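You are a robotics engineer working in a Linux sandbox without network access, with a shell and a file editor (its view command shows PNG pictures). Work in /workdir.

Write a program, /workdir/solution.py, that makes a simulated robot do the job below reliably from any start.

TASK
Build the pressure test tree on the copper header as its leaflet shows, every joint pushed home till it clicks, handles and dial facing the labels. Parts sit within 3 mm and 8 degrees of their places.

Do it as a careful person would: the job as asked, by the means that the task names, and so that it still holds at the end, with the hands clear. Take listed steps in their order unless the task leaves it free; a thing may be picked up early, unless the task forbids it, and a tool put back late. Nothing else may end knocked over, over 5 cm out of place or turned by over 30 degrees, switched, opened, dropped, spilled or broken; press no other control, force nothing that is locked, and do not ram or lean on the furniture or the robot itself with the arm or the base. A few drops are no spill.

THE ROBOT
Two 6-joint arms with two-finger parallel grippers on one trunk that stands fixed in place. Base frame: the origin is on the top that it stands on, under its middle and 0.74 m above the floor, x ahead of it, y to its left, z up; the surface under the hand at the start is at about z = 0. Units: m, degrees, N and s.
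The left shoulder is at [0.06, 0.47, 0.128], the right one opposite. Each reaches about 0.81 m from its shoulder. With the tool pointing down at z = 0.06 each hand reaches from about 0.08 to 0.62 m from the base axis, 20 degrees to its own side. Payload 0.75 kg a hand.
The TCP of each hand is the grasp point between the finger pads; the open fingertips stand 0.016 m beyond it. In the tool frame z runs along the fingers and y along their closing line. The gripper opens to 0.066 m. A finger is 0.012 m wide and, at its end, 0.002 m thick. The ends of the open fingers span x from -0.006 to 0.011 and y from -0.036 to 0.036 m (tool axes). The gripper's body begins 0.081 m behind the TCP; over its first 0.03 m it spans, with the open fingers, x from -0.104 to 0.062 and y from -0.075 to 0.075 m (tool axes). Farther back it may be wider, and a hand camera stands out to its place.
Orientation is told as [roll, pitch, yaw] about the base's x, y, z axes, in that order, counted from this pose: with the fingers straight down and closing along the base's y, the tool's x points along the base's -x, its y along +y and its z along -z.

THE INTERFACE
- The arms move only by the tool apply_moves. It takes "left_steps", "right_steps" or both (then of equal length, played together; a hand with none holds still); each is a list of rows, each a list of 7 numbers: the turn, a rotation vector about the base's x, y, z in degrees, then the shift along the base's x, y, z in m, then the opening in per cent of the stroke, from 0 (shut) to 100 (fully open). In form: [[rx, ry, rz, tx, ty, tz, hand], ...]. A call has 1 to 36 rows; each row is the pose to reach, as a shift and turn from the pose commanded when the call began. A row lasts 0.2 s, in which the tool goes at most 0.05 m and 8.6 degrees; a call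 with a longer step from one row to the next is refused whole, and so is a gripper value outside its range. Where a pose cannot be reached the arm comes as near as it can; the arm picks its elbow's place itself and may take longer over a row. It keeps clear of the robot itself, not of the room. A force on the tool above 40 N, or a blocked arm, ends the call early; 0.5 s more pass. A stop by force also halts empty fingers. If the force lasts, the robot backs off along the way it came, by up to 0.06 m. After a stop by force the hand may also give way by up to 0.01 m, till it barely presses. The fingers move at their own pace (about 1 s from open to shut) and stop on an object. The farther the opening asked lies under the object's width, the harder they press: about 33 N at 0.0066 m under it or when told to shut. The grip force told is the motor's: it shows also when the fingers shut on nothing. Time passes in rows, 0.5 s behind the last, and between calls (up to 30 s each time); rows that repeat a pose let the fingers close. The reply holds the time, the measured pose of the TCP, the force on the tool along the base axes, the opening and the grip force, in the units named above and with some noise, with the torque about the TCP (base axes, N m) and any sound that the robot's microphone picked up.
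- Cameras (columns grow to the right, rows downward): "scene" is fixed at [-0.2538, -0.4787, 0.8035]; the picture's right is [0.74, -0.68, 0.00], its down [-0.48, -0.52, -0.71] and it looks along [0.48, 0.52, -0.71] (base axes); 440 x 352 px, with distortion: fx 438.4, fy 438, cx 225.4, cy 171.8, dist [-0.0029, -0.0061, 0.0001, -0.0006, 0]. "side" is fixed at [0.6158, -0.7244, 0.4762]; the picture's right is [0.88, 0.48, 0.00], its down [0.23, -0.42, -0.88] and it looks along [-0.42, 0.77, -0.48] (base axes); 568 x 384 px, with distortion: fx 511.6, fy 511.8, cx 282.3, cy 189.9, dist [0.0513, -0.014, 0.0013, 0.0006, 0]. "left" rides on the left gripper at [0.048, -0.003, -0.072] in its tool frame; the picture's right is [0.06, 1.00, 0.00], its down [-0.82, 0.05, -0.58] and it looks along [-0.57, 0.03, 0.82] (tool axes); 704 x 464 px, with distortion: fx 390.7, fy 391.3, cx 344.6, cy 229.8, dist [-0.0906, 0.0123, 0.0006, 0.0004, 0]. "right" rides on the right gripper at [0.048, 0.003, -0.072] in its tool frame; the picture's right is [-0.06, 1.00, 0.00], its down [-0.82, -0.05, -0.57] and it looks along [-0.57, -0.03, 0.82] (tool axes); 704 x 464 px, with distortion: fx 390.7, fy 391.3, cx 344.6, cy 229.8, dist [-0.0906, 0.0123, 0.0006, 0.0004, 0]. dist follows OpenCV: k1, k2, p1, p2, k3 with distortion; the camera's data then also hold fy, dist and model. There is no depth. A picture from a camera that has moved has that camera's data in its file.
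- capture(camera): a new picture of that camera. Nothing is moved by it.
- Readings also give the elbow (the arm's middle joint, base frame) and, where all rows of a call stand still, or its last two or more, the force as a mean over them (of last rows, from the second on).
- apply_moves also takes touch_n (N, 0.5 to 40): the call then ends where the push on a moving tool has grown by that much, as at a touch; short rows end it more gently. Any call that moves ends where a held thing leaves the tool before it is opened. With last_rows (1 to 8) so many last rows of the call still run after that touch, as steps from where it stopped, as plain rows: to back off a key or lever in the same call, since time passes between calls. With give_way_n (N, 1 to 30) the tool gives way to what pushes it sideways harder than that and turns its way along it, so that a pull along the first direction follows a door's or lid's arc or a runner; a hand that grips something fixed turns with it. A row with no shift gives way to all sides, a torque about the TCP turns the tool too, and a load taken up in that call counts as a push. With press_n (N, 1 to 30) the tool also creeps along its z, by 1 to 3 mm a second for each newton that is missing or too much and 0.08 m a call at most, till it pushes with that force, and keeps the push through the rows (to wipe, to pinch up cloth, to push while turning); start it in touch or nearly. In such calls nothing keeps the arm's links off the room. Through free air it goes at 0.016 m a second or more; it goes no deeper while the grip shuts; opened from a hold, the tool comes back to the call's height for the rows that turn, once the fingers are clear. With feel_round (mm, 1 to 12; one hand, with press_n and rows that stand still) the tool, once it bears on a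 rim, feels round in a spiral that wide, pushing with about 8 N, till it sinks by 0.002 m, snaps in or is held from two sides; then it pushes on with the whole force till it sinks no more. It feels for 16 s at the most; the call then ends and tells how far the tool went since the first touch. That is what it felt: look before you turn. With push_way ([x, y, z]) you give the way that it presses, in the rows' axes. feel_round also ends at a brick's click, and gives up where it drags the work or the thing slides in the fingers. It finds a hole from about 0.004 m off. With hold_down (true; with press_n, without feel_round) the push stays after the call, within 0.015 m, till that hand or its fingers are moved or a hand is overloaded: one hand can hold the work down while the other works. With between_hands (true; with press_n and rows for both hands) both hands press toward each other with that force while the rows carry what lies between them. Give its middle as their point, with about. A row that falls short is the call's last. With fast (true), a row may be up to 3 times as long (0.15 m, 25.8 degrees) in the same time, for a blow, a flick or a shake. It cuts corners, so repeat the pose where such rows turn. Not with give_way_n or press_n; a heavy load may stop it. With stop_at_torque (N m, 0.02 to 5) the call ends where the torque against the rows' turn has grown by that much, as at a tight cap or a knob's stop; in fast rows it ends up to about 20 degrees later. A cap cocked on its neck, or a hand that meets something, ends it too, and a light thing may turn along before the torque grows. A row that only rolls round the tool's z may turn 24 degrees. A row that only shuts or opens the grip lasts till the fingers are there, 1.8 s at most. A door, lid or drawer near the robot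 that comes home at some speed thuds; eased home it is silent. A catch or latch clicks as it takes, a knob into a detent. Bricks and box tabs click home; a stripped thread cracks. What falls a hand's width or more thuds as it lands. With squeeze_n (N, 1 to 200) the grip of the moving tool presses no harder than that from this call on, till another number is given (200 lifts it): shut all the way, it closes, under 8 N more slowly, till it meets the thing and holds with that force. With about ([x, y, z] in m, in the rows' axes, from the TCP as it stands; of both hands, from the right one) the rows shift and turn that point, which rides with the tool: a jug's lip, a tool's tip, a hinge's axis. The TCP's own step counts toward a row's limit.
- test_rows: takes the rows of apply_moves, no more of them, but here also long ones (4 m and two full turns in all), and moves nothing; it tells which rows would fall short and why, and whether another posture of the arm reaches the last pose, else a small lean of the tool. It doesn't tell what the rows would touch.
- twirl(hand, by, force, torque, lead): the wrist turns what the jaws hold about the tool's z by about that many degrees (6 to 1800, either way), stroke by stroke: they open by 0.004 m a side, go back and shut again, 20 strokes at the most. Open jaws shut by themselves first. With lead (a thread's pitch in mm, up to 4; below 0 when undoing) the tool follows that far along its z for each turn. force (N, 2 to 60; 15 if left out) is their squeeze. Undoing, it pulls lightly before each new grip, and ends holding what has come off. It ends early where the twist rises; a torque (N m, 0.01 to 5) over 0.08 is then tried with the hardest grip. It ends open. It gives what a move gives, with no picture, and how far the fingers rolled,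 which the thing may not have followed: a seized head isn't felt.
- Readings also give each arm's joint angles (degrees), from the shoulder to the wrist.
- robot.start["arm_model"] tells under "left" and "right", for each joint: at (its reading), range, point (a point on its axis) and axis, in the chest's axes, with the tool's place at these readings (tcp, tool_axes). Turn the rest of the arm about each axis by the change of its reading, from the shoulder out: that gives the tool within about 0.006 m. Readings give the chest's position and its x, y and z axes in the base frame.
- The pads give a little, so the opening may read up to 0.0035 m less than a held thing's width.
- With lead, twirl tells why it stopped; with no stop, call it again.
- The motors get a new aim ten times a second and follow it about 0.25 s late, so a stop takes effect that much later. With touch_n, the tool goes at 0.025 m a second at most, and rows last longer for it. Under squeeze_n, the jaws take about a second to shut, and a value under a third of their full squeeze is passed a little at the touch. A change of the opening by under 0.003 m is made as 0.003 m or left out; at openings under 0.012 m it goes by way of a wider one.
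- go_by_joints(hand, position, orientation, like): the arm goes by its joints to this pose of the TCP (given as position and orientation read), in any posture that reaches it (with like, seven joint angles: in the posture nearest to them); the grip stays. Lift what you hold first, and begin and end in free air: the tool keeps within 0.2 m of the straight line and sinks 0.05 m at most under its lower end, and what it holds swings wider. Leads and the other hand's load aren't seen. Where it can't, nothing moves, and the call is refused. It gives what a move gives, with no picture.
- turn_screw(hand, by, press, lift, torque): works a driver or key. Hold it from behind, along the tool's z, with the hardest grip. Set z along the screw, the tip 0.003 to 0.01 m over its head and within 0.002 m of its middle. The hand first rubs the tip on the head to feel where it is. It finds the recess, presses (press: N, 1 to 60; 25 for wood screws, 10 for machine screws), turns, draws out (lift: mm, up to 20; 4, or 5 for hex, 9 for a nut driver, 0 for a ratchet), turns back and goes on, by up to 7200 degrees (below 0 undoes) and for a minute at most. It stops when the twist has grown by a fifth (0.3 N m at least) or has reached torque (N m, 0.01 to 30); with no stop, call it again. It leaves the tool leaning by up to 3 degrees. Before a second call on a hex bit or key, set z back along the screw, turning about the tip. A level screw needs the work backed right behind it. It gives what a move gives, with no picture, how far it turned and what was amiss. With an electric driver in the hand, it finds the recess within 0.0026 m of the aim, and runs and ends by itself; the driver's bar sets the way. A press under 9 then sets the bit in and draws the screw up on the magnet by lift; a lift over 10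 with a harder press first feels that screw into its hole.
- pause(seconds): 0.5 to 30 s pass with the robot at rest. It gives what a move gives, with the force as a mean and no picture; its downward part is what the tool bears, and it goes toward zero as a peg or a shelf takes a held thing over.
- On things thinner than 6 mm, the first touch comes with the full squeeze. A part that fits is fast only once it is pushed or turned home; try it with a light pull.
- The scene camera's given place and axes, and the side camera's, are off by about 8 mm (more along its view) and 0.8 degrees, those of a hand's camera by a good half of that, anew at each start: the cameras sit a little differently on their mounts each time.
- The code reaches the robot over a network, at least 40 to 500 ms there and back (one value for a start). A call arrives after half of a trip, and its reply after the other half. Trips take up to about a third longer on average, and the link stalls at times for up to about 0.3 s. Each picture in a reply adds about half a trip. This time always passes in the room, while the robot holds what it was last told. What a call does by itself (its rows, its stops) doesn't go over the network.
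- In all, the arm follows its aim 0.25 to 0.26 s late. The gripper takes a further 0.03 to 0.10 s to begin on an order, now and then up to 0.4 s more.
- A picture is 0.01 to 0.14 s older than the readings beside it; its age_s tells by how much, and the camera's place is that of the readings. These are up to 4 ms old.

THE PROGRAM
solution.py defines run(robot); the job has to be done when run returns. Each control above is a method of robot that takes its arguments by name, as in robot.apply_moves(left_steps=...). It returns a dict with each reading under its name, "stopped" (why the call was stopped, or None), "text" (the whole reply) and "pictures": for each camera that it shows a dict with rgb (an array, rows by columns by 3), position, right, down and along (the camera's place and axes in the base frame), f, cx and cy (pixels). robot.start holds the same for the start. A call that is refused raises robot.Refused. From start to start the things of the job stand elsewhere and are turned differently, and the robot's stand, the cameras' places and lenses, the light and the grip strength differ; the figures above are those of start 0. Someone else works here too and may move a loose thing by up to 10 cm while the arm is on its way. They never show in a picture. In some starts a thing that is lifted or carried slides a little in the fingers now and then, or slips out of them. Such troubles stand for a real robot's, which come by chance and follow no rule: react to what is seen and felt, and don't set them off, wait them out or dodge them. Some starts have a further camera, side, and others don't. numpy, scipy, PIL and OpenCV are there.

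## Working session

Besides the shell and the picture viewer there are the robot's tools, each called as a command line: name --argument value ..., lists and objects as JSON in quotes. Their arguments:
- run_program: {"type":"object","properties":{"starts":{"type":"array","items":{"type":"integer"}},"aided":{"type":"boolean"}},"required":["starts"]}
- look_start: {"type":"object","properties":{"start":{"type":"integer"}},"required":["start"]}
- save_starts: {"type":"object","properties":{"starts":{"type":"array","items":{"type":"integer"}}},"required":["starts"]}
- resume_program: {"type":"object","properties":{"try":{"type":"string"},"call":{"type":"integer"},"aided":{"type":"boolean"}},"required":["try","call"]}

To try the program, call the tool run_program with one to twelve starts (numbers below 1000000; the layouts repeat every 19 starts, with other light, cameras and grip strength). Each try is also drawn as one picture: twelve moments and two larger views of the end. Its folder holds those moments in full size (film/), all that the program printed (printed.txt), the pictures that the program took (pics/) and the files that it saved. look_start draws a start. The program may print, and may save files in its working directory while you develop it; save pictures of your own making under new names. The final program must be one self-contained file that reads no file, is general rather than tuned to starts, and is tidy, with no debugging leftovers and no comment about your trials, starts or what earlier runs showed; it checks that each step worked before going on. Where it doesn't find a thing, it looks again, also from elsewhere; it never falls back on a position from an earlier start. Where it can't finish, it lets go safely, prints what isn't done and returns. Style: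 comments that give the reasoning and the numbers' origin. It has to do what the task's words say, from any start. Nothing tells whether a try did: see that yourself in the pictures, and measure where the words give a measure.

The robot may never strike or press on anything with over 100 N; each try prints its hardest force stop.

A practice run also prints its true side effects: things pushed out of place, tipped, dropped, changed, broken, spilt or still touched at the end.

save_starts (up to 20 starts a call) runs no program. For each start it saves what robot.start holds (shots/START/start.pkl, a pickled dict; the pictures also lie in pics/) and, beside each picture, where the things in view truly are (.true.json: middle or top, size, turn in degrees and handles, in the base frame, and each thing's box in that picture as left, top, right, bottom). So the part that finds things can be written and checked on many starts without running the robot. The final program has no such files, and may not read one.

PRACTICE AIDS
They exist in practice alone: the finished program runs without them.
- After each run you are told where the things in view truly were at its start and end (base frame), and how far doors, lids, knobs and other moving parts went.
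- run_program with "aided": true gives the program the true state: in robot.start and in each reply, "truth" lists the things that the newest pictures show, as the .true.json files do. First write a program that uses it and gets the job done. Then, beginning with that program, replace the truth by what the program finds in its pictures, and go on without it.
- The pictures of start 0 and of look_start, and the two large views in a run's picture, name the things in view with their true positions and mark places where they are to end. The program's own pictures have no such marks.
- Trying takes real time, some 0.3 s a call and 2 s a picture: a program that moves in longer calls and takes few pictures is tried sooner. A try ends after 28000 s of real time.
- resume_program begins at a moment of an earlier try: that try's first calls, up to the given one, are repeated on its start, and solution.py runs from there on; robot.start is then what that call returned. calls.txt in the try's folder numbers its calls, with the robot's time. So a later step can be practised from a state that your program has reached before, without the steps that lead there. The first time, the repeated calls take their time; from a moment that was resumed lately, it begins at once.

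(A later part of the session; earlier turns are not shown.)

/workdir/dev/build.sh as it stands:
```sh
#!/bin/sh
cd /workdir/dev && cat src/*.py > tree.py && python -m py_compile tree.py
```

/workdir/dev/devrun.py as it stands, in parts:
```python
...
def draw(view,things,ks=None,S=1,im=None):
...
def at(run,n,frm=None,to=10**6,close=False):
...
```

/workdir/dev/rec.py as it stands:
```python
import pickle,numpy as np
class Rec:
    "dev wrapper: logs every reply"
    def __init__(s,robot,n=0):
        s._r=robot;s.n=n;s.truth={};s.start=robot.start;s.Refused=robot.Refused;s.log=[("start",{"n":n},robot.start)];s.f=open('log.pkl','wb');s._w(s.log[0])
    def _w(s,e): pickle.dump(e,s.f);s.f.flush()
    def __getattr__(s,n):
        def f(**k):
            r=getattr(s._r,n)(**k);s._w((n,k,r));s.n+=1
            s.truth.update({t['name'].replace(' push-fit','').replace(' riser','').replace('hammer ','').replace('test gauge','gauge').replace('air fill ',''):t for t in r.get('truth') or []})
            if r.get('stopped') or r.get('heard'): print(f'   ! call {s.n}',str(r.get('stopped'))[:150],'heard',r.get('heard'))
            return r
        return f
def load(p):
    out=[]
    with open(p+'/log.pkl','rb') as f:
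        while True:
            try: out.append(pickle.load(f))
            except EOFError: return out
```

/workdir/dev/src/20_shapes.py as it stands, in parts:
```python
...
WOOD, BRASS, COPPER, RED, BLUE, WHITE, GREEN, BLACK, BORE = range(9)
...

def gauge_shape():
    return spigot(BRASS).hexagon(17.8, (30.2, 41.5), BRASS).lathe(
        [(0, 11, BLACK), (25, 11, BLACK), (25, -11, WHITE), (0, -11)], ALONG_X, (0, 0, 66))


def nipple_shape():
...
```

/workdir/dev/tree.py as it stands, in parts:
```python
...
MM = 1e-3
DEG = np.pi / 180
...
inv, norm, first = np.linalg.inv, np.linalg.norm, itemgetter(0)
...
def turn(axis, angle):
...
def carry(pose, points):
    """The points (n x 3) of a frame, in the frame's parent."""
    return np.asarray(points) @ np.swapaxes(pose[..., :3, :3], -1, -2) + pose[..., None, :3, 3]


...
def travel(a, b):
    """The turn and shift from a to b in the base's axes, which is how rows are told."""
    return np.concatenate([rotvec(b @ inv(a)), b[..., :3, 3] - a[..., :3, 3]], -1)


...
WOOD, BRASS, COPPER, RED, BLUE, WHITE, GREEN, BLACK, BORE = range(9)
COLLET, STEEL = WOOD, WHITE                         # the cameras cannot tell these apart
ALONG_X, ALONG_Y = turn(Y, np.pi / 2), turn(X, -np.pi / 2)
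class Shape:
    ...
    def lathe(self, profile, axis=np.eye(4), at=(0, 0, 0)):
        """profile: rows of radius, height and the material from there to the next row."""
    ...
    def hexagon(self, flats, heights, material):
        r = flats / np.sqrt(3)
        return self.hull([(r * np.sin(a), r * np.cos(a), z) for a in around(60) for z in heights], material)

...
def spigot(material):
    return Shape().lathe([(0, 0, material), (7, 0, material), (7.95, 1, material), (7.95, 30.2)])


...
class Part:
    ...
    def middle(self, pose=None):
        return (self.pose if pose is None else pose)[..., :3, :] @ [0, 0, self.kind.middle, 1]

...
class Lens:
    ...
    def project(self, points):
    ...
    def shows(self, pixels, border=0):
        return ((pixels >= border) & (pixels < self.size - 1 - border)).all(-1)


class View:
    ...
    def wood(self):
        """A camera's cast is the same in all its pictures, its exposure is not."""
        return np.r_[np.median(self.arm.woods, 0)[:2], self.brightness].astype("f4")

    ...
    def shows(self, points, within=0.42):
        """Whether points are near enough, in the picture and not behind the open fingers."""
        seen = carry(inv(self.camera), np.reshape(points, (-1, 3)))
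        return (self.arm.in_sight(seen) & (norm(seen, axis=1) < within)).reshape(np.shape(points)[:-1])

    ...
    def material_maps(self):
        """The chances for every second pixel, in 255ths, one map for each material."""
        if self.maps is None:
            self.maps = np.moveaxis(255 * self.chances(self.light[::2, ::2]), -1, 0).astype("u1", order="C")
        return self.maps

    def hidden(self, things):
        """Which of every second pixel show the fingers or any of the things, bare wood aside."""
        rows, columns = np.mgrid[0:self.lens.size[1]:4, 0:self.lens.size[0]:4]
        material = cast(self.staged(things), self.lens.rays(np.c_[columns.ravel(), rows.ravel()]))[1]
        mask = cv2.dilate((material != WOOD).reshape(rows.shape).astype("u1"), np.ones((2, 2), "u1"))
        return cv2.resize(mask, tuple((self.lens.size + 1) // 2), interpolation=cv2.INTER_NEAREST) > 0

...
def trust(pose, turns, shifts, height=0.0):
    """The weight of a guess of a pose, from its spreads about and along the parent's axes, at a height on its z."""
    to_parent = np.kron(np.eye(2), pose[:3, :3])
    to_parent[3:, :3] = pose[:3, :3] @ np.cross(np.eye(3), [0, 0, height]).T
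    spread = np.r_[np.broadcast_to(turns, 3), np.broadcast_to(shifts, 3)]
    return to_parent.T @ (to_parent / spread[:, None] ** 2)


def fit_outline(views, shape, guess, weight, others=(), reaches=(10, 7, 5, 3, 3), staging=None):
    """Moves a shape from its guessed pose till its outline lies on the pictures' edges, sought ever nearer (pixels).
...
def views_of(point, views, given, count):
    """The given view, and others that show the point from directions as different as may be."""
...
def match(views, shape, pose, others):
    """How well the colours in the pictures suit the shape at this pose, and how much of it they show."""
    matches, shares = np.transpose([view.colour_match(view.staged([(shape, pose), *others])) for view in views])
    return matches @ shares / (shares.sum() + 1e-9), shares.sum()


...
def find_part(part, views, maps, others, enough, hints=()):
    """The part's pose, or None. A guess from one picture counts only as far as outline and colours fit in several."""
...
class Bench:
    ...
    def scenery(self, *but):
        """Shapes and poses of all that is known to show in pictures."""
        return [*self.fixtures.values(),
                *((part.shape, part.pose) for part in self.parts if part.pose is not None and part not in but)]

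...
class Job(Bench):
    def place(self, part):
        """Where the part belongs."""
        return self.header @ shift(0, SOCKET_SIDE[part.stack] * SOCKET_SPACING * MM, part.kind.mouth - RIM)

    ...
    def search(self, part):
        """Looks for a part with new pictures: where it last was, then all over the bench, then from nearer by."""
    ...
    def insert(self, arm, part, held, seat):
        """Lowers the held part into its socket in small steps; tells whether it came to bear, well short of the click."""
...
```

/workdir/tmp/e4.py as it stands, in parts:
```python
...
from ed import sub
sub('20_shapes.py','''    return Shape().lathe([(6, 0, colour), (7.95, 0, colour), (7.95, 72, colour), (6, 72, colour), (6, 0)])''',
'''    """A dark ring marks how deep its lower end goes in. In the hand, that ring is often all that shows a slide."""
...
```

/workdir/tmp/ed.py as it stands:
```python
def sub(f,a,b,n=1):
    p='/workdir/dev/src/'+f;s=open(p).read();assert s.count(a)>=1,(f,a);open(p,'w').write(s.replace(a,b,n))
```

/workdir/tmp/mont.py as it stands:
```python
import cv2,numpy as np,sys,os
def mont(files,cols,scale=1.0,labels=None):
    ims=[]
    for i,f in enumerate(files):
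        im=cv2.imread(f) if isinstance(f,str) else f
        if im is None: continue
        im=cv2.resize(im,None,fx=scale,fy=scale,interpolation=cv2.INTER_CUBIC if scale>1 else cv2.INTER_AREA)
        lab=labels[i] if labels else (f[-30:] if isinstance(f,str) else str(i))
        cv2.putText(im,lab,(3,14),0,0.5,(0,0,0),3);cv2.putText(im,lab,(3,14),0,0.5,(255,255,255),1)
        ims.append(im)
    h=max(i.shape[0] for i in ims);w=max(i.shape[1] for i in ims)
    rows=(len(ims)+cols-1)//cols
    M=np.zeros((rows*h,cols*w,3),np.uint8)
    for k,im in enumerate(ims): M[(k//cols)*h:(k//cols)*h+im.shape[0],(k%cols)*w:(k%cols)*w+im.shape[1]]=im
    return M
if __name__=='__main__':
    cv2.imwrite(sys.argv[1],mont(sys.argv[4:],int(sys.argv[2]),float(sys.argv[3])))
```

run_program --starts '[2,5,9,10,11,12,13,14,15,16,17,25]' --aided true

```text
start 2: the program ran to its end; ended at 1718 s after 947 calls; force stops 0; side effects: none; picture: runs/030_start2/film.png
truly, at the start (base frame, m): red riser pipe middle [0.29, 0.008, 0.036], turned -90.0 degrees; red push-fit valve middle [0.399, 0.439, 0.02], turned -164.0 degrees; hammer arrestor middle [0.408, -0.128, 0.013], turned -176.0 degrees; blue riser pipe middle [0.22, 0.008, 0.036], turned -90.0 degrees; blue push-fit valve middle [0.078, 0.21, 0.02], turned 138.0 degrees; test gauge middle [0.168, 0.143, 0.011], turned -49.0 degrees; white riser pipe middle [0.36, 0.008, 0.036], turned -90.0 degrees; white push-fit valve middle [0.106, 0.277, 0.02], turned -169.0 degrees; air fill nipple middle [0.421, 0.088, 0.011], turned -44.0 degrees; pressure test tree leaflet middle [0.589, 0.2, 0.133], turned -90.0 degrees; shower trim plate middle [0.285, -0.28, 0.017], turned -90.0 degrees; shower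 lever middle [0.43, -0.288, 0.018], turned 180.0 degrees
truly, at the end (base frame, m): red riser pipe middle [0.3, 0.285, 0.083], turned -105.0 degrees; red push-fit valve middle [0.293, 0.285, 0.132], turned -92.0 degrees; hammer arrestor middle [0.3, 0.285, 0.195], turned -118.0 degrees; blue riser pipe middle [0.3, 0.2, 0.083], turned -54.0 degrees; blue push-fit valve middle [0.293, 0.2, 0.132], turned -89.0 degrees; test gauge middle [0.299, 0.199, 0.192], turned -91.0 degrees; white riser pipe middle [0.3, 0.115, 0.083], turned -161.0 degrees; white push-fit valve middle [0.293, 0.115, 0.132], turned -91.0 degrees; air fill nipple middle [0.299, 0.115, 0.18], turned 98.0 degrees; shower trim plate middle [0.285, -0.28, 0.017], turned -90.0 degrees; shower lever middle [0.43, -0.288, 0.018], turned 180.0 degrees; chrome sleeve middle [0.368, -0.7, 0.025], turned -90.0 degrees; shower valve leaflet middle [0.589, -0.52, 0.133], turned -90.0 degrees; pressure test tree leaflet middle [0.589, 0.2, 0.133], turned -90.0 degrees
bring:14 search:7 laid:2 twist:4 press:10 felt:5 slip:2
9 home; yaws [('-1.6', '-2.0'), ('0.5', '1.0'), ('-0.9', '-1.0'), ('-4.5', '-1.0')]

start 5: the program ran to its end; ended at 1455 s after 865 calls; force stops 0; side effects: none; picture: runs/030_start5/film.png
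truly, at the start (base frame, m): red riser pipe middle [0.29, -0.192, 0.036], turned -90.0 degrees; red push-fit valve middle [0.409, 0.302, 0.02], turned 86.0 degrees; hammer arrestor middle [0.175, -0.305, 0.013], turned -78.0 degrees; blue riser pipe middle [0.22, -0.192, 0.036], turned -90.0 degrees; blue push-fit valve middle [0.252, 0.215, 0.029], turned -25.0 degrees; test gauge middle [0.333, -0.325, 0.011], turned -100.0 degrees; white riser pipe middle [0.36, -0.192, 0.036], turned -90.0 degrees; white push-fit valve middle [0.413, 0.058, 0.02], turned -110.0 degrees; air fill nipple middle [0.215, -0.055, 0.011], turned 20.0 degrees; pressure test tree leaflet middle [0.589, 0.0, 0.133], turned -90.0 degrees; shower trim plate middle [0.285, -0.48, 0.017], turned -90.0 degrees; shower lever middle [0.43, -0.488, 0.018], turned 180.0 degrees
truly, at the end (base frame, m): red riser pipe middle [0.3, 0.085, 0.083], turned -119.0 degrees; red push-fit valve middle [0.293, 0.085, 0.132], turned -92.0 degrees; hammer arrestor middle [0.299, 0.084, 0.195], turned -120.0 degrees; blue riser pipe middle [0.3, 0.0, 0.083], turned -55.0 degrees; blue push-fit valve middle [0.293, 0.0, 0.132], turned -91.0 degrees; test gauge middle [0.3, 0.0, 0.192], turned -90.0 degrees; white riser pipe middle [0.3, -0.085, 0.083], turned -76.0 degrees; white push-fit valve middle [0.293, -0.085, 0.132], turned -89.0 degrees; air fill nipple middle [0.3, -0.086, 0.18], turned -133.0 degrees; shower trim plate middle [0.285, -0.48, 0.017], turned -90.0 degrees; shower lever middle [0.43, -0.488, 0.018], turned 180.0 degrees; shower valve leaflet middle [0.589, -0.72, 0.133], turned -90.0 degrees
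bring:11 search:3 laid:2 twist:4 press:10 felt:3 rev:1
9 home; yaws [('-2.7', '-2.0'), ('-1.0', '-1.0'), ('0.8', '1.0'), ('1.8', '0.0')]

start 9: the program ran to its end; ended at 1952 s after 1004 calls; force stops 0; side effects: none; picture: runs/030_start9/film.png
truly, at the start (base frame, m): red riser pipe middle [0.29, -0.092, 0.036], turned -90.0 degrees; red push-fit valve middle [0.434, -0.013, 0.02], turned -16.0 degrees; hammer arrestor middle [0.204, -0.008, 0.013], turned -25.0 degrees; blue riser pipe middle [0.22, -0.092, 0.036], turned -90.0 degrees; blue push-fit valve middle [0.2, 0.199, 0.017], turned 57.0 degrees; test gauge middle [0.125, -0.182, 0.011], turned 38.0 degrees; white riser pipe middle [0.36, -0.092, 0.036], turned -90.0 degrees; white push-fit valve middle [0.421, 0.272, 0.017], turned 97.0 degrees; air fill nipple middle [0.411, -0.139, 0.011], turned 162.0 degrees; pressure test tree leaflet middle [0.575, 0.148, 0.133], turned -92.0 degrees; shower trim plate middle [0.285, -0.38, 0.017], turned -90.0 degrees; shower lever middle [0.43, -0.388, 0.018], turned 180.0 degrees
truly, at the end (base frame, m): red riser pipe middle [0.3, 0.185, 0.083], turned 47.0 degrees; red push-fit valve middle [0.293, 0.185, 0.132], turned -91.0 degrees; hammer arrestor middle [0.299, 0.185, 0.195], turned -151.0 degrees; blue riser pipe middle [0.3, 0.1, 0.083], turned -63.0 degrees; blue push-fit valve middle [0.293, 0.1, 0.132], turned -90.0 degrees; test gauge middle [0.299, 0.101, 0.192], turned -90.0 degrees; white riser pipe middle [0.3, 0.015, 0.083], turned -140.0 degrees; white push-fit valve middle [0.293, 0.015, 0.132], turned -91.0 degrees; air fill nipple middle [0.3, 0.016, 0.18], turned -122.0 degrees; shower trim plate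 middle [0.285, -0.38, 0.017], turned -90.0 degrees; shower lever middle [0.43, -0.388, 0.018], turned 180.0 degrees; shower valve leaflet middle [0.589, -0.62, 0.133], turned -90.0 degrees; chrome sleeve middle [0.368, -0.8, 0.025], turned -90.0 degrees
bring:13 search:7 laid:4 twist:2 press:10 felt:10 rev:2
9 home; yaws [('-1.3', '-1.0'), ('0.3', '0.0'), ('0.7', '-1.0'), ('-2.3', '0.0')]

start 10: the program ran to its end; ended at 1663 s after 819 calls; force stops 0; side effects: none; picture: runs/030_start10/film.png
truly, at the start (base frame, m): red riser pipe middle [0.29, -0.192, 0.036], turned -90.0 degrees; red push-fit valve middle [0.392, 0.317, 0.02], turned 36.0 degrees; hammer arrestor middle [0.191, 0.039, 0.013], turned 49.0 degrees; blue riser pipe middle [0.22, -0.192, 0.036], turned -90.0 degrees; blue push-fit valve middle [0.381, 0.155, 0.019], turned 131.0 degrees; test gauge middle [0.37, 0.034, 0.011], turned 20.0 degrees; white riser pipe middle [0.36, -0.192, 0.036], turned -90.0 degrees; white push-fit valve middle [0.121, 0.197, 0.017], turned 118.0 degrees; air fill nipple middle [0.396, -0.092, 0.011], turned -11.0 degrees; pressure test tree leaflet middle [0.578, -0.027, 0.133], turned -88.0 degrees; shower trim plate middle [0.285, -0.48, 0.017], turned -90.0 degrees; shower lever middle [0.43, -0.488, 0.018], turned 180.0 degrees
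truly, at the end (base frame, m): red riser pipe middle [0.3, 0.085, 0.083], turned -91.0 degrees; red push-fit valve middle [0.293, 0.085, 0.132], turned -90.0 degrees; hammer arrestor middle [0.3, 0.085, 0.195], turned 79.0 degrees; blue riser pipe middle [0.3, 0.0, 0.083], turned -49.0 degrees; blue push-fit valve middle [0.293, 0.0, 0.132], turned -89.0 degrees; test gauge middle [0.299, 0.001, 0.192], turned -89.0 degrees; white riser pipe middle [0.3, -0.085, 0.083], turned -64.0 degrees; white push-fit valve middle [0.293, -0.085, 0.132], turned -89.0 degrees; air fill nipple middle [0.3, -0.085, 0.18], turned 96.0 degrees; shower trim plate middle [0.285, -0.48, 0.017], turned -90.0 degrees; shower lever middle [0.43, -0.488, 0.018], turned 180.0 degrees; shower valve leaflet middle [0.589, -0.72, 0.133], turned -90.0 degrees
bring:9 search:2 drag:1 twist:4 press:9 felt:4
9 home; yaws [('-0.3', '0.0'), ('0.5', '1.0'), ('0.7', '1.0'), ('4.7', '1.0')]

start 11: the program ran to its end; ended at 1670 s after 920 calls; force stops 0; side effects: none; picture: runs/030_start11/film.png
truly, at the start (base frame, m): red riser pipe middle [0.29, -0.142, 0.036], turned -90.0 degrees; red push-fit valve middle [0.266, 0.307, 0.019], turned -112.0 degrees; hammer arrestor middle [0.447, -0.204, 0.013], turned 12.0 degrees; blue riser pipe middle [0.22, -0.142, 0.036], turned -90.0 degrees; blue push-fit valve middle [0.197, 0.31, 0.017], turned -94.0 degrees; test gauge middle [0.417, 0.088, 0.011], turned 173.0 degrees; white riser pipe middle [0.36, -0.142, 0.036], turned -90.0 degrees; white push-fit valve middle [0.218, 0.105, 0.02], turned -11.0 degrees; air fill nipple middle [0.316, -0.283, 0.011], turned 17.0 degrees; pressure test tree leaflet middle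 [0.589, 0.05, 0.133], turned -90.0 degrees; shower trim plate middle [0.285, -0.43, 0.017], turned -90.0 degrees; shower lever middle [0.43, -0.438, 0.018], turned 180.0 degrees
truly, at the end (base frame, m): red riser pipe middle [0.3, 0.135, 0.083], turned -93.0 degrees; red push-fit valve middle [0.293, 0.135, 0.132], turned -90.0 degrees; hammer arrestor middle [0.3, 0.135, 0.195], turned -108.0 degrees; blue riser pipe middle [0.3, 0.05, 0.083], turned -50.0 degrees; blue push-fit valve middle [0.293, 0.051, 0.132], turned -91.0 degrees; test gauge middle [0.3, 0.052, 0.192], turned -92.0 degrees; white riser pipe middle [0.3, -0.035, 0.083], turned -117.0 degrees; white push-fit valve middle [0.293, -0.035, 0.132], turned -89.0 degrees; air fill nipple middle [0.299, -0.035, 0.18], turned 110.0 degrees; shower trim plate middle [0.285, -0.43, 0.017], turned -90.0 degrees; shower lever middle [0.43, -0.438, 0.018], turned 180.0 degrees; shower valve leaflet middle [0.589, -0.67, 0.133], turned -90.0 degrees
bring:14 search:4 laid:3 twist:2 press:9 felt:3 rev:3 touched:1
9 home; yaws [('0.3', '0.0'), ('-1.8', '-1.0'), ('1.3', '1.0'), ('-4.1', '-2.0')]

start 12: the program ran to its end; ended at 1563 s after 875 calls; force stops 0; side effects: none; picture: runs/030_start12/film.png
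truly, at the start (base frame, m): red riser pipe middle [0.29, -0.192, 0.036], turned -90.0 degrees; red push-fit valve middle [0.342, 0.308, 0.017], turned 123.0 degrees; hammer arrestor middle [0.379, 0.041, 0.013], turned 147.0 degrees; blue riser pipe middle [0.22, -0.192, 0.036], turned -90.0 degrees; blue push-fit valve middle [0.215, 0.063, 0.029], turned 38.0 degrees; test gauge middle [0.178, -0.316, 0.011], turned -127.0 degrees; white riser pipe middle [0.36, -0.192, 0.036], turned -90.0 degrees; white push-fit valve middle [0.437, -0.066, 0.02], turned -47.0 degrees; air fill nipple middle [0.469, -0.202, 0.011], turned 99.0 degrees; pressure test tree leaflet middle [0.564, 0.072, 0.133], turned -87.0 degrees; shower trim plate middle [0.285, -0.48, 0.017], turned -90.0 degrees; shower lever middle [0.43, -0.488, 0.018], turned 180.0 degrees
truly, at the end (base frame, m): red riser pipe middle [0.3, 0.085, 0.083], turned -79.0 degrees; red push-fit valve middle [0.294, 0.086, 0.132], turned -92.0 degrees; hammer arrestor middle [0.3, 0.086, 0.195], turned 83.0 degrees; blue riser pipe middle [0.3, 0.0, 0.083], turned -141.0 degrees; blue push-fit valve middle [0.294, 0.0, 0.133], turned -91.0 degrees; test gauge middle [0.301, 0.001, 0.192], turned -90.0 degrees; white riser pipe middle [0.3, -0.085, 0.083], turned -77.0 degrees; white push-fit valve middle [0.293, -0.085, 0.132], turned -89.0 degrees; air fill nipple middle [0.3, -0.085, 0.18], turned 105.0 degrees; shower trim plate middle [0.285, -0.48, 0.017], turned -90.0 degrees; shower lever middle [0.43, -0.488, 0.018], turned 180.0 degrees; shower valve leaflet middle [0.589, -0.72, 0.133], turned -90.0 degrees
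bring:12 search:4 laid:2 twist:2 press:9 felt:9 rev:1
9 home; yaws [('-1.7', '-2.0'), ('-0.7', '-1.0'), ('0.3', '1.0'), ('-1.6', '0.0')]

start 13: the program ran to its end; ended at 1436 s after 828 calls; force stops 0; side effects: none; picture: runs/030_start13/film.png
truly, at the start (base frame, m): red riser pipe middle [0.29, -0.092, 0.036], turned -90.0 degrees; red push-fit valve middle [0.423, 0.167, 0.02], turned 32.0 degrees; hammer arrestor middle [0.147, -0.208, 0.013], turned 145.0 degrees; blue riser pipe middle [0.22, -0.092, 0.036], turned -90.0 degrees; blue push-fit valve middle [0.41, 0.3, 0.019], turned 160.0 degrees; test gauge middle [0.3, -0.22, 0.011], turned -56.0 degrees; white riser pipe middle [0.36, -0.092, 0.036], turned -90.0 degrees; white push-fit valve middle [0.144, 0.276, 0.02], turned -93.0 degrees; air fill nipple middle [0.129, 0.121, 0.011], turned 30.0 degrees; pressure test tree leaflet middle [0.589, 0.1, 0.133], turned -90.0 degrees; shower trim plate middle [0.285, -0.38, 0.017], turned -90.0 degrees; shower lever middle [0.43, -0.388, 0.018], turned 180.0 degrees
truly, at the end (base frame, m): red riser pipe middle [0.3, 0.185, 0.083], turned -45.0 degrees; red push-fit valve middle [0.293, 0.185, 0.132], turned -91.0 degrees; hammer arrestor middle [0.3, 0.186, 0.195], turned -108.0 degrees; blue riser pipe middle [0.3, 0.1, 0.083], turned -73.0 degrees; blue push-fit valve middle [0.293, 0.1, 0.132], turned -90.0 degrees; test gauge middle [0.3, 0.101, 0.192], turned -91.0 degrees; white riser pipe middle [0.3, 0.015, 0.083], turned -148.0 degrees; white push-fit valve middle [0.293, 0.016, 0.132], turned -91.0 degrees; air fill nipple middle [0.3, 0.016, 0.18], turned 70.0 degrees; shower trim plate middle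 [0.285, -0.38, 0.017], turned -90.0 degrees; shower lever middle [0.43, -0.388, 0.018], turned 180.0 degrees; shower valve leaflet middle [0.589, -0.62, 0.133], turned -90.0 degrees; chrome sleeve middle [0.368, -0.8, 0.025], turned -90.0 degrees
bring:11 search:3 laid:2 twist:2 press:9 felt:2 rev:2
9 home; yaws [('-1.4', '-1.0'), ('0.8', '0.0'), ('-1.0', '-1.0'), ('0.0', '-1.0')]

start 14: the program ran to its end; ended at 1444 s after 856 calls; force stops 0; side effects: none; picture: runs/030_start14/film.png
truly, at the start (base frame, m): red riser pipe middle [0.29, -0.242, 0.036], turned -90.0 degrees; red push-fit valve middle [0.455, -0.162, 0.02], turned -24.0 degrees; hammer arrestor middle [0.143, -0.245, 0.013], turned -179.0 degrees; blue riser pipe middle [0.22, -0.242, 0.036], turned -90.0 degrees; blue push-fit valve middle [0.397, 0.086, 0.02], turned -178.0 degrees; test gauge middle [0.418, -0.343, 0.011], turned 83.0 degrees; white riser pipe middle [0.36, -0.242, 0.036], turned -90.0 degrees; white push-fit valve middle [0.206, 0.063, 0.017], turned -46.0 degrees; air fill nipple middle [0.407, -0.041, 0.011], turned 144.0 degrees; pressure test tree leaflet middle [0.585, -0.053, 0.133], turned -91.0 degrees; shower trim plate middle [0.285, -0.53, 0.017], turned -90.0 degrees; shower lever middle [0.43, -0.538, 0.018], turned 180.0 degrees
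truly, at the end (base frame, m): red riser pipe middle [0.3, 0.035, 0.083], turned -76.0 degrees; red push-fit valve middle [0.293, 0.035, 0.132], turned -91.0 degrees; hammer arrestor middle [0.299, 0.035, 0.195], turned -126.0 degrees; blue riser pipe middle [0.3, -0.05, 0.083], turned -32.0 degrees; blue push-fit valve middle [0.293, -0.05, 0.132], turned -89.0 degrees; test gauge middle [0.3, -0.051, 0.192], turned -89.0 degrees; white riser pipe middle [0.3, -0.135, 0.083], turned -65.0 degrees; white push-fit valve middle [0.293, -0.135, 0.132], turned -90.0 degrees; air fill nipple middle [0.299, -0.136, 0.18], turned -149.0 degrees; shower trim plate middle [0.285, -0.53, 0.017], turned -90.0 degrees; shower lever middle [0.43, -0.538, 0.018], turned 180.0 degrees
bring:11 search:2 laid:2 twist:2 press:9 felt:5 rev:2
9 home; yaws [('-0.9', '-1.0'), ('1.0', '1.0'), ('-0.2', '0.0'), ('1.7', '1.0')]

start 15: the program ran to its end; ended at 1281 s after 682 calls; force stops 0; side effects: none; picture: runs/030_start15/film.png
truly, at the start (base frame, m): red riser pipe middle [0.29, -0.192, 0.036], turned -90.0 degrees; red push-fit valve middle [0.206, 0.259, 0.017], turned -48.0 degrees; hammer arrestor middle [0.424, 0.014, 0.013], turned 14.0 degrees; blue riser pipe middle [0.22, -0.192, 0.036], turned -90.0 degrees; blue push-fit valve middle [0.211, -0.099, 0.023], turned 162.0 degrees; test gauge middle [0.514, -0.306, 0.011], turned -11.0 degrees; white riser pipe middle [0.36, -0.192, 0.036], turned -90.0 degrees; white push-fit valve middle [0.17, 0.162, 0.021], turned -136.0 degrees; air fill nipple middle [0.405, -0.097, 0.011], turned 42.0 degrees; pressure test tree leaflet middle [0.568, 0.059, 0.133], turned -93.0 degrees; shower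 trim plate middle [0.285, -0.48, 0.017], turned -90.0 degrees; shower lever middle [0.43, -0.487, 0.018], turned 180.0 degrees
truly, at the end (base frame, m): red riser pipe middle [0.3, 0.085, 0.083], turned -95.0 degrees; red push-fit valve middle [0.293, 0.085, 0.132], turned -94.0 degrees; hammer arrestor middle [0.299, 0.085, 0.195], turned -153.0 degrees; blue riser pipe middle [0.3, 0.0, 0.083], turned -49.0 degrees; blue push-fit valve middle [0.293, 0.0, 0.132], turned -91.0 degrees; test gauge middle [0.299, 0.0, 0.192], turned -90.0 degrees; white riser pipe middle [0.3, -0.085, 0.083], turned -89.0 degrees; white push-fit valve middle [0.293, -0.085, 0.132], turned -89.0 degrees; air fill nipple middle [0.299, -0.085, 0.18], turned 90.0 degrees; shower trim plate middle [0.285, -0.48, 0.017], turned -90.0 degrees; shower lever middle [0.43, -0.487, 0.018], turned 180.0 degrees; shower valve leaflet middle [0.589, -0.72, 0.133], turned -90.0 degrees
bring:9 twist:1 press:9 felt:2
9 home; yaws [('-3.3', '-4.0'), ('-1.1', '-1.0'), ('1.3', '1.0'), ('-0.7', '0.0')]

start 16: the program ran to its end; ended at 1557 s after 951 calls; force stops 0; side effects: none; picture: runs/030_start16/film.png
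truly, at the start (base frame, m): red riser pipe middle [0.29, -0.242, 0.036], turned -90.0 degrees; red push-fit valve middle [0.419, 0.117, 0.021], turned -13.0 degrees; hammer arrestor middle [0.167, -0.366, 0.013], turned 74.0 degrees; blue riser pipe middle [0.22, -0.242, 0.036], turned -90.0 degrees; blue push-fit valve middle [0.18, 0.141, 0.019], turned 6.0 degrees; test gauge middle [0.151, -0.244, 0.011], turned -22.0 degrees; white riser pipe middle [0.36, -0.242, 0.036], turned -90.0 degrees; white push-fit valve middle [0.153, -0.022, 0.02], turned 81.0 degrees; air fill nipple middle [0.323, -0.384, 0.011], turned -109.0 degrees; shower trim plate middle [0.285, -0.53, 0.017], turned -90.0 degrees; shower lever middle [0.43, -0.538, 0.018], turned 180.0 degrees
truly, at the end (base frame, m): red riser pipe middle [0.3, 0.035, 0.083], turned -62.0 degrees; red push-fit valve middle [0.293, 0.035, 0.132], turned -91.0 degrees; hammer arrestor middle [0.3, 0.035, 0.195], turned -142.0 degrees; blue riser pipe middle [0.3, -0.05, 0.083], turned -95.0 degrees; blue push-fit valve middle [0.293, -0.051, 0.132], turned -88.0 degrees; test gauge middle [0.299, -0.051, 0.192], turned -92.0 degrees; white riser pipe middle [0.3, -0.135, 0.083], turned -75.0 degrees; white push-fit valve middle [0.293, -0.136, 0.132], turned -89.0 degrees; air fill nipple middle [0.3, -0.136, 0.18], turned -134.0 degrees; shower trim plate middle [0.285, -0.53, 0.017], turned -90.0 degrees; shower lever middle [0.43, -0.538, 0.018], turned 180.0 degrees
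bring:12 search:5 laid:2 twist:5 press:9 felt:2 rev:3 touched:1
9 home; yaws [('-0.1', '-1.0'), ('2.3', '2.0'), ('1.5', '1.0'), ('3.2', '-2.0')]

start 17: the program ran to its end; ended at 1932 s after 1064 calls; force stops 0; side effects: none; picture: runs/030_start17/film.png
truly, at the start (base frame, m): red riser pipe middle [0.29, -0.092, 0.036], turned -90.0 degrees; red push-fit valve middle [0.25, 0.433, 0.02], turned 58.0 degrees; hammer arrestor middle [0.13, -0.166, 0.013], turned 140.0 degrees; blue riser pipe middle [0.22, -0.092, 0.036], turned -90.0 degrees; blue push-fit valve middle [0.447, 0.067, 0.017], turned -33.0 degrees; test gauge middle [0.447, -0.229, 0.011], turned -129.0 degrees; white riser pipe middle [0.36, -0.092, 0.036], turned -90.0 degrees; white push-fit valve middle [0.323, 0.286, 0.029], turned 9.0 degrees; air fill nipple middle [0.158, 0.147, 0.011], turned -81.0 degrees; pressure test tree leaflet middle [0.569, 0.102, 0.133], turned -86.0 degrees; shower trim plate middle [0.285, -0.38, 0.017], turned -90.0 degrees; shower lever middle [0.43, -0.388, 0.018], turned 180.0 degrees
truly, at the end (base frame, m): red riser pipe middle [0.3, 0.185, 0.083], turned -45.0 degrees; red push-fit valve middle [0.293, 0.185, 0.132], turned -90.0 degrees; hammer arrestor middle [0.3, 0.185, 0.195], turned -65.0 degrees; blue riser pipe middle [0.3, 0.1, 0.083], turned -75.0 degrees; blue push-fit valve middle [0.294, 0.099, 0.132], turned -84.0 degrees; test gauge middle [0.301, 0.1, 0.192], turned -85.0 degrees; white riser pipe middle [0.3, 0.015, 0.083], turned 41.0 degrees; white push-fit valve middle [0.293, 0.015, 0.132], turned -91.0 degrees; air fill nipple middle [0.299, 0.015, 0.18], turned 61.0 degrees; shower trim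 plate middle [0.285, -0.38, 0.017], turned -90.0 degrees; shower lever middle [0.43, -0.388, 0.018], turned 180.0 degrees; shower valve leaflet middle [0.589, -0.62, 0.133], turned -90.0 degrees; chrome sleeve middle [0.368, -0.8, 0.025], turned -90.0 degrees
bring:13 search:6 laid:3 twist:5 press:9 felt:5 rev:3 slip:2
9 home; yaws [('0.7', '0.0'), ('-0.1', '-1.0'), ('-1.5', '-1.0'), ('1.3', '5.0')]

start 25: the program ran to its end; ended at 1426 s after 811 calls; force stops 0; side effects: none; picture: runs/030_start25/film.png
truly, at the start (base frame, m): red riser pipe middle [0.29, -0.142, 0.036], turned -90.0 degrees; red push-fit valve middle [0.167, 0.1, 0.02], turned 54.0 degrees; hammer arrestor middle [0.34, -0.272, 0.013], turned 141.0 degrees; blue riser pipe middle [0.22, -0.142, 0.036], turned -90.0 degrees; blue push-fit valve middle [0.106, 0.27, 0.02], turned 122.0 degrees; test gauge middle [0.254, -0.282, 0.011], turned 7.0 degrees; white riser pipe middle [0.36, -0.142, 0.036], turned -90.0 degrees; white push-fit valve middle [0.402, 0.251, 0.02], turned 179.0 degrees; air fill nipple middle [0.218, -0.012, 0.011], turned 166.0 degrees; shower lever middle [0.43, -0.438, 0.018], turned 180.0 degrees; shower trim plate middle [0.285, -0.43, 0.017], turned -90.0 degrees; pressure test tree leaflet middle [0.574, 0.045, 0.133], turned -90.0 degrees; shower valve leaflet middle [0.589, -0.67, 0.133], turned -90.0 degrees
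truly, at the end (base frame, m): red riser pipe middle [0.3, 0.135, 0.083], turned -96.0 degrees; red push-fit valve middle [0.293, 0.135, 0.132], turned -90.0 degrees; hammer arrestor middle [0.3, 0.135, 0.195], turned -125.0 degrees; blue riser pipe middle [0.3, 0.05, 0.083], turned -50.0 degrees; blue push-fit valve middle [0.294, 0.05, 0.132], turned -89.0 degrees; test gauge middle [0.3, 0.051, 0.192], turned -90.0 degrees; white riser pipe middle [0.3, -0.035, 0.083], turned -79.0 degrees; white push-fit valve middle [0.293, -0.035, 0.132], turned -88.0 degrees; air fill nipple middle [0.3, -0.035, 0.18], turned -138.0 degrees; shower trim plate middle [0.285, -0.43, 0.017], turned -90.0 degrees; shower lever middle [0.43, -0.438, 0.018], turned 180.0 degrees; shower valve leaflet middle [0.589, -0.67, 0.133], turned -90.0 degrees
bring:10 search:2 laid:2 twist:2 press:9 felt:4 rev:1
9 home; yaws [('-0.5', '0.0'), ('1.0', '1.0'), ('1.9', '2.0'), ('-3.6', '0.0')]
```

```bash
cd /workdir; export OMP_NUM_THREADS=1 OPENBLAS_NUM_THREADS=1; sed -n '/square_up gauge/,$p' runs/030_start17/log.txt | cut -c1-150; cat > tmp/y1.py <<'EOF'
import re,glob,sys,numpy as np
E={}
for f in sorted(glob.glob(sys.argv[1]+'/log.txt')):
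    last={}
    for blk in open(f).read().split('== ')[1:]:
        m=re.match(r'(\w+) (.*): call',blk)
        if not m: continue
        op,name=m.groups()
        if not ('valve' in name or 'gauge' in name): continue
        s=re.findall(r'socket \[.*\] (\S+) ',blk);t=re.findall(r'truth \(\[.*\], (\S+), ',blk)
        if s and t:
            tr=last.get(name) if op=='press' else float(t[-1])
            if tr is not None: E.setdefault((name.split()[-1],op),[]).append(round((float(s[-1])-tr-90+180)%360-180,1))
            if op=='press': E.setdefault((name.split()[-1],'turned by press'),[]).append(float(t[-1])-tr)
        if t: last[name]=float(t[-1])
for k,v in sorted(E.items()): print(k,len(v),sorted(v)[:5],sorted(v)[-5:],np.std(v).round(1))
EOF
python tmp/y1.py 'runs/0[23][07]_start*'
cat > tmp/g1.py <<'EOF'
import sys; sys.path.insert(0,'/workdir/dev');sys.path.insert(0,'/workdir/tmp')
from devrun import *
from mont import mont
import re
ims=[];lab=[]
for s in sys.argv[1:]:
    run='030_start'+s
    n=int(re.search(r'square_up gauge: call (\d+)',open(f'runs/{run}/log.txt').read()).group(1))
    job,views,truth=at(run,n,to=n+12)
    g=job.parts[7]
    for v in views[:4]:
        S=3;im=draw(v,[(g.shape,g.pose)]+job.scenery(g),[0],S)
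        c=(v.lens.project(carry(inv(v.camera),[g.middle()]))[0]*S).astype(int)
        im=cv2.copyMakeBorder(im,200,200,200,200,cv2.BORDER_CONSTANT)
        ims.append(im[c[1]+20:c[1]+380,c[0]+20:c[0]+380]);lab.append(s)
cv2.imwrite('tmp/m.png',mont(ims,4,1,lab))
EOF
python tmp/g1.py 17 16 10
```

```text
== square_up gauge: call 1013 t=1809 cpu=114
  sight gauge [0.2 2.7 -7.7 -1.4 0.9 -0.5] 0.61 489 0.51
  sight gauge [0.3 1.5 21.1 -0.3 0.5 -0.8] 0.59 492 0.49
  sight gauge [0.1 2.8 -25.7 -1.5 1.1 -0.5] 0.48 541 0.38
  sight gauge [-0.9 0.7 13.1 1.2 -0.3 -0.3] 0.25 582 0.17
  sight gauge [-0.1 -0.4 3.5 1.4 0.4 0.2] 0.29 537 0.19
  sight gauge [-1.1 -0.1 -17.8 1.1 -0.4 -0.3] 0.25 588 0.18
== twist gauge: call 1022 t=1835 cpu=115
twist gauge left 0.04 7.68 [-2.1 0.0 69.7] 75.00
  sight gauge [0.0 -0.1 7.9 -0.7 -2.5 0.1] 0.47 51 0.36
  socket [-2.1 -1.7 -0.5] 0.26 2.68
  sight gauge [-0.4 -0.4 5.5 0.4 0.8 -0.7] 0.76 92 0.69
  socket [-1.7 -0.8 -1.2] 5.73 2.29
   truth ([0.3, 0.1, 0.192], -92.0, 0) seated True home True
  sight gauge [0.8 3.3 -7.5 -2.2 1.2 -1.2] 0.48 645 0.39
  sight gauge [1.7 2.0 20.4 -1.5 1.5 -1.4] 0.47 646 0.39
  sight gauge [0.7 3.0 -24.9 -2.7 1.5 -0.8] 0.46 668 0.36
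  sight gauge [0.6 1.5 0.7 -1.3 1.4 -0.4] 0.23 648 0.15
  sight gauge [1.7 1.3 17.8 -1.4 1.8 -1.7] 0.40 515 0.24
  sight gauge [-0.1 1.3 6.5 -1.3 1.0 -0.4] 0.36 576 0.23
== twist gauge: call 1039 t=1878 cpu=117
twist gauge left 0.05 7.47 [-3.0 -0.0 63.0] 90.00
  sight gauge [-0.3 -0.2 -6.9 -0.8 -0.0 -0.5] 0.56 78 0.42
  socket [-3.0 1.1 -1.7] -14.36 3.12
  sight gauge [-0.1 -0.1 -1.1 -0.5 -0.2 -0.2] 0.57 77 0.45
  socket [-3.5 0.9 -1.9] -15.44 2.96
  at grasp [-0.0 0.2 0.0 -0.3 -0.2 -0.0] [-1.0 2.3 0.7]
  grip 51.20 51.00
  twisted [0.3 -0.1 -0.5 1.2 -0.6 0.1] [0.3 4.0 0.7]
  sight gauge [-0.4 0.2 0.8 -0.3 -0.9 -0.0] 0.26 83 0.09
   truth ([0.301, 0.1, 0.192], -85.0, 1) seated False home True
  sight gauge [-0.2 3.5 1.4 -0.9 -0.9 -0.5] 0.58 601 0.45
  sight gauge [-0.1 -0.5 -23.1 2.0 -0.4 -0.4] 0.54 571 0.43
  sight gauge [1.3 0.2 19.6 0.8 -1.1 -0.7] 0.29 584 0.22
  sight gauge [0.7 0.6 4.0 0.3 -1.1 -0.8] 0.26 514 0.16
  sight gauge [-0.5 1.0 5.0 0.8 -1.7 -1.3] 0.55 557 0.36
  sight gauge [1.3 1.0 17.1 -0.3 1.0 -0.5] 0.27 539 0.17
   truth ([0.301, 0.1, 0.192], -85.0, 1) seated True home True
   yaw gauge 1.3 true 5.0
== end: call 1064 t=1932 cpu=120
home [True, True, True, True, True, True, True, True, True]
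('gauge', 'bring') 22 [-6.0, -5.7, -4.7, -3.2, -3.0] [4.5, 4.9, 5.0, 5.9, 8.4] 4.0
('gauge', 'press') 22 [-1.1, -1.1, -0.6, -0.6, -0.3] [0.5, 0.5, 0.5, 0.6, 1.3] 0.5
('gauge', 'turned by press') 22 [-1.0, -1.0, -1.0, -1.0, 0.0] [0.0, 0.0, 0.0, 0.0, 1.0] 0.5
('gauge', 'twist') 25 [-58.4, -44.4, -20.4, -3.6, -1.0] [1.3, 1.9, 2.8, 3.8, 7.7] 14.7
('valve', 'bring') 64 [-3.4, -1.8, -1.5, -1.4, -1.4] [1.5, 1.6, 2.9, 3.3, 8.4] 1.4
('valve', 'press') 71 [-2.9, -1.5, -1.4, -1.4, -1.3] [1.5, 1.6, 1.7, 1.8, 2.8] 0.9
('valve', 'turned by press') 71 [-3.0, -2.0, -2.0, -2.0, -2.0] [1.0, 1.0, 1.0, 2.0, 2.0] 0.9
('valve', 'twist') 43 [-4.8, -3.8, -3.3, -2.0, -1.5] [3.7, 4.2, 5.8, 7.9, 104.0] 15.8
```

View /workdir/tmp/m.png

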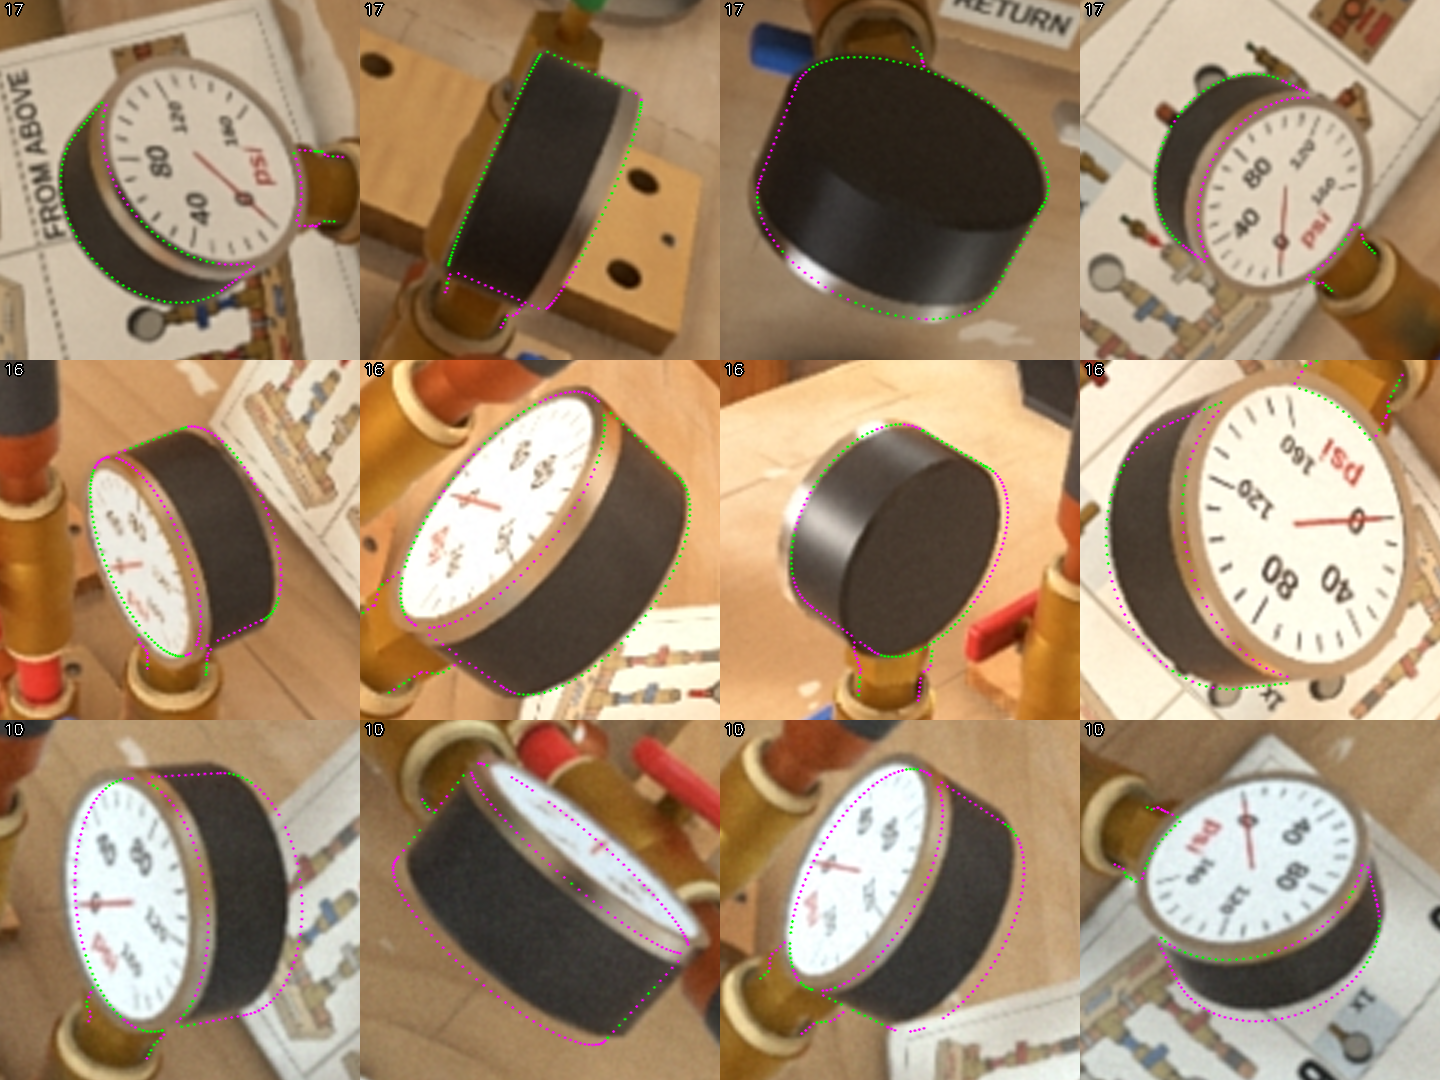

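```bash
cd /workdir; export OMP_NUM_THREADS=1 OPENBLAS_NUM_THREADS=1; nproc; cat > tmp/g2.py <<'EOF'
import sys; sys.path.insert(0,'/workdir/dev');sys.path.insert(0,'/workdir/tmp')
from devrun import *
import re
from multiprocessing import Pool
D=[]
for s in (2,5,9,10,11,12,13,14,15,25):
    run=f'030_start{s}'
    n=int(re.search(r'square_up gauge: call (\d+)',open(f'runs/{run}/log.txt').read()).group(1))
    job,views,truth=at(run,n,to=n+12)
    g=job.parts[7];D.append((job,views[:4],job.place(g)@turn(Z,(truth['gauge']['yaw']+90)*DEG)))
def shape(p):
    back,r,b0,rb,front,rd,h,face=p
    return spigot(BRASS).hexagon(17.8,(30.2,41.5),BRASS).lathe([(0,back,BLACK),(r,back,BLACK),(r,b0,COLLET),(rb,b0,COLLET),(rb,front,COLLET),(rd,front,WHITE),(0,front)],ALONG_X,(0,0,h))
def one(a):
    p,i=a;job,views,pose=D[i];g=job.parts[7];sh=shape(p) if p is not None else g.shape
    q,_,f,l=fit_outline(views,sh,pose,trust(pose,np.array([2,2,10])*DEG,2*MM,.066),job.scenery(g),(6,4,3,3))
    d=travel(pose,q)
    return f,l,d[2]/DEG,*((g.middle(q)-g.middle(pose))/MM)
if __name__=='__main__':
    P=Pool(4)
    def ev(p):
        R=np.array(P.map(one,[(p,i) for i in range(len(D))]));return R
    R=ev(None);print('old',R.mean(0),R.std(0))
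    p=np.array([11,25,-6.5,25.5,-11.5,23,66,0.]);R=ev(p);best=R[:,0].mean();print(p,R.mean(0),R.std(0))
    for step in (.8,.4,.2):
        for k in range(6):
            for sg in (1,-1):
                while True:
                    q=p.copy();q[k]+=sg*step
                    if q[3]<=q[1]: break
                    R=ev(q)
                    if R[:,0].mean()>best+.002: best,p,RB=R[:,0].mean(),q,R
                    else: break
        R=ev(p);print(step,p,R.mean(0),R.std(0),flush=True)
EOF
timeout 570 python tmp/g2.py
```

```text
1
old [  0.56 627.8   -0.21  -0.08   0.53  -0.27] [ 0.06 53.78  2.47  0.46  0.67  0.63]
[ 11.   25.   -6.5  25.5 -11.5  23.   66.    0. ] [  0.7  874.9   -0.13  -0.96   1.05   0.06] [ 0.09 62.11  1.25  0.73  0.93  0.38]
0.8 [ 11.8  25.   -6.5  25.5 -10.7  23.8  66.    0. ] [  0.73 880.9   -0.18  -1.36   0.97  -0.06] [ 0.09 75.71  0.66  0.66  0.79  0.16]
0.4 [ 11.8  25.4  -6.1  25.5 -10.7  23.4  66.    0. ] [   0.76 1036.1    -0.2    -1.61    0.92   -0.03] [ 0.09 58.34  0.88  0.62  0.89  0.16]
0.2 [ 11.8  25.4  -6.1  25.7 -10.7  23.4  66.    0. ] [  0.77 917.4   -0.12  -1.6    1.    -0.16] [ 0.08 56.42  0.87  0.64  0.9   0.19]
```

```bash
cd /workdir; export OMP_NUM_THREADS=1 OPENBLAS_NUM_THREADS=1; python - <<'EOF'
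import sys; sys.path.insert(0,'tmp')
from ed import sub
sub('20_shapes.py','''def gauge_shape():
    return spigot(BRASS).hexagon(17.8, (30.2, 41.5), BRASS).lathe(
        [(0, 11, BLACK), (25, 11, BLACK), (25, -11, WHITE), (0, -11)], ALONG_X, (0, 0, 66))''','''def gauge_shape():
    """Its chrome bezel mirrors the bench, and so looks like wood."""
    return spigot(BRASS).hexagon(17.8, (30.2, 41.5), BRASS).lathe(
        [(0, 11, BLACK), (25.4, 11, BLACK), (25.4, -6.9, WOOD), (25.6, -11.5, WOOD), (23.4, -11.5, WHITE), (0, -11.5)],
        ALONG_X, (0, 0, 66))''')
EOF
sh dev/build.sh; cat > tmp/g3.py <<'EOF'
import sys; sys.path.insert(0,'/workdir/dev');sys.path.insert(0,'/workdir/tmp')
from devrun import *
import re
old=spigot(BRASS).hexagon(17.8,(30.2,41.5),BRASS).lathe([(0,11,BLACK),(25,11,BLACK),(25,-11,WHITE),(0,-11)],ALONG_X,(0,0,66))
for s in (2,5,9,10,11,12,13,14,15,16,17,25):
    run=f'030_start{s}'
    log=open(f'runs/{run}/log.txt').read()
    n=int(re.search(r'prepared: call (\d+)',log).group(1))
    job,views,truth=at(run,n,frm=0,to=n)
    g=job.parts[7];new=g.shape;others=job.scenery(g)
    maps=[v.material_maps()*~v.hidden(others) for v in views]
    out=[]
    for sh in (old,new):
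        g.shape=sh;p=find_part(g,views,maps,others,.35)
        if p is None: out.append('none');continue
        sv=views_of(g.middle(p),views,[v for v in views if v.shows(g.middle(p))][0],4)
        f=fit_outline(sv,sh,p,trust(p,DEG,MM),others,(3,))[2];c=match(sv,sh,p,others)[0]
        out.append(f'score {f*c**.5:.2f} z {g.middle(p)[2]*1e3:.1f} tilt {np.arccos(abs(p[Z,X]))/DEG:.1f}')
    print(s,out,flush=True)
EOF
timeout 570 python tmp/g3.py
```

```text
2 ['score 0.70 z 10.8 tilt 4.9', 'score 0.68 z 9.0 tilt 1.9']
5 ['score 0.74 z 16.7 tilt 7.3', 'score 0.76 z 14.7 tilt 3.6']
9 ['score 0.75 z 12.5 tilt 7.0', 'score 0.68 z 11.4 tilt 3.7']
10 ['score 0.68 z 10.2 tilt 2.9', 'score 0.71 z 9.5 tilt 0.6']
11 ['score 0.74 z 9.8 tilt 4.6', 'score 0.73 z 8.5 tilt 1.5']
12 ['score 0.73 z 13.0 tilt 5.1', 'score 0.78 z 12.2 tilt 2.6']
13 ['score 0.73 z 12.1 tilt 2.4', 'score 0.76 z 10.7 tilt 1.4']
14 ['score 0.80 z 9.9 tilt 3.1', 'score 0.80 z 8.7 tilt 2.2']
15 ['score 0.87 z 11.1 tilt 2.6', 'score 0.86 z 9.6 tilt 3.7']
16 ['score 0.66 z 11.0 tilt 5.0', 'score 0.66 z 10.8 tilt 4.2']
17 ['score 0.62 z 13.4 tilt 0.8', 'score 0.63 z 12.7 tilt 4.4']
25 ['score 0.71 z 11.0 tilt 1.8', 'score 0.74 z 9.8 tilt 3.4']
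```

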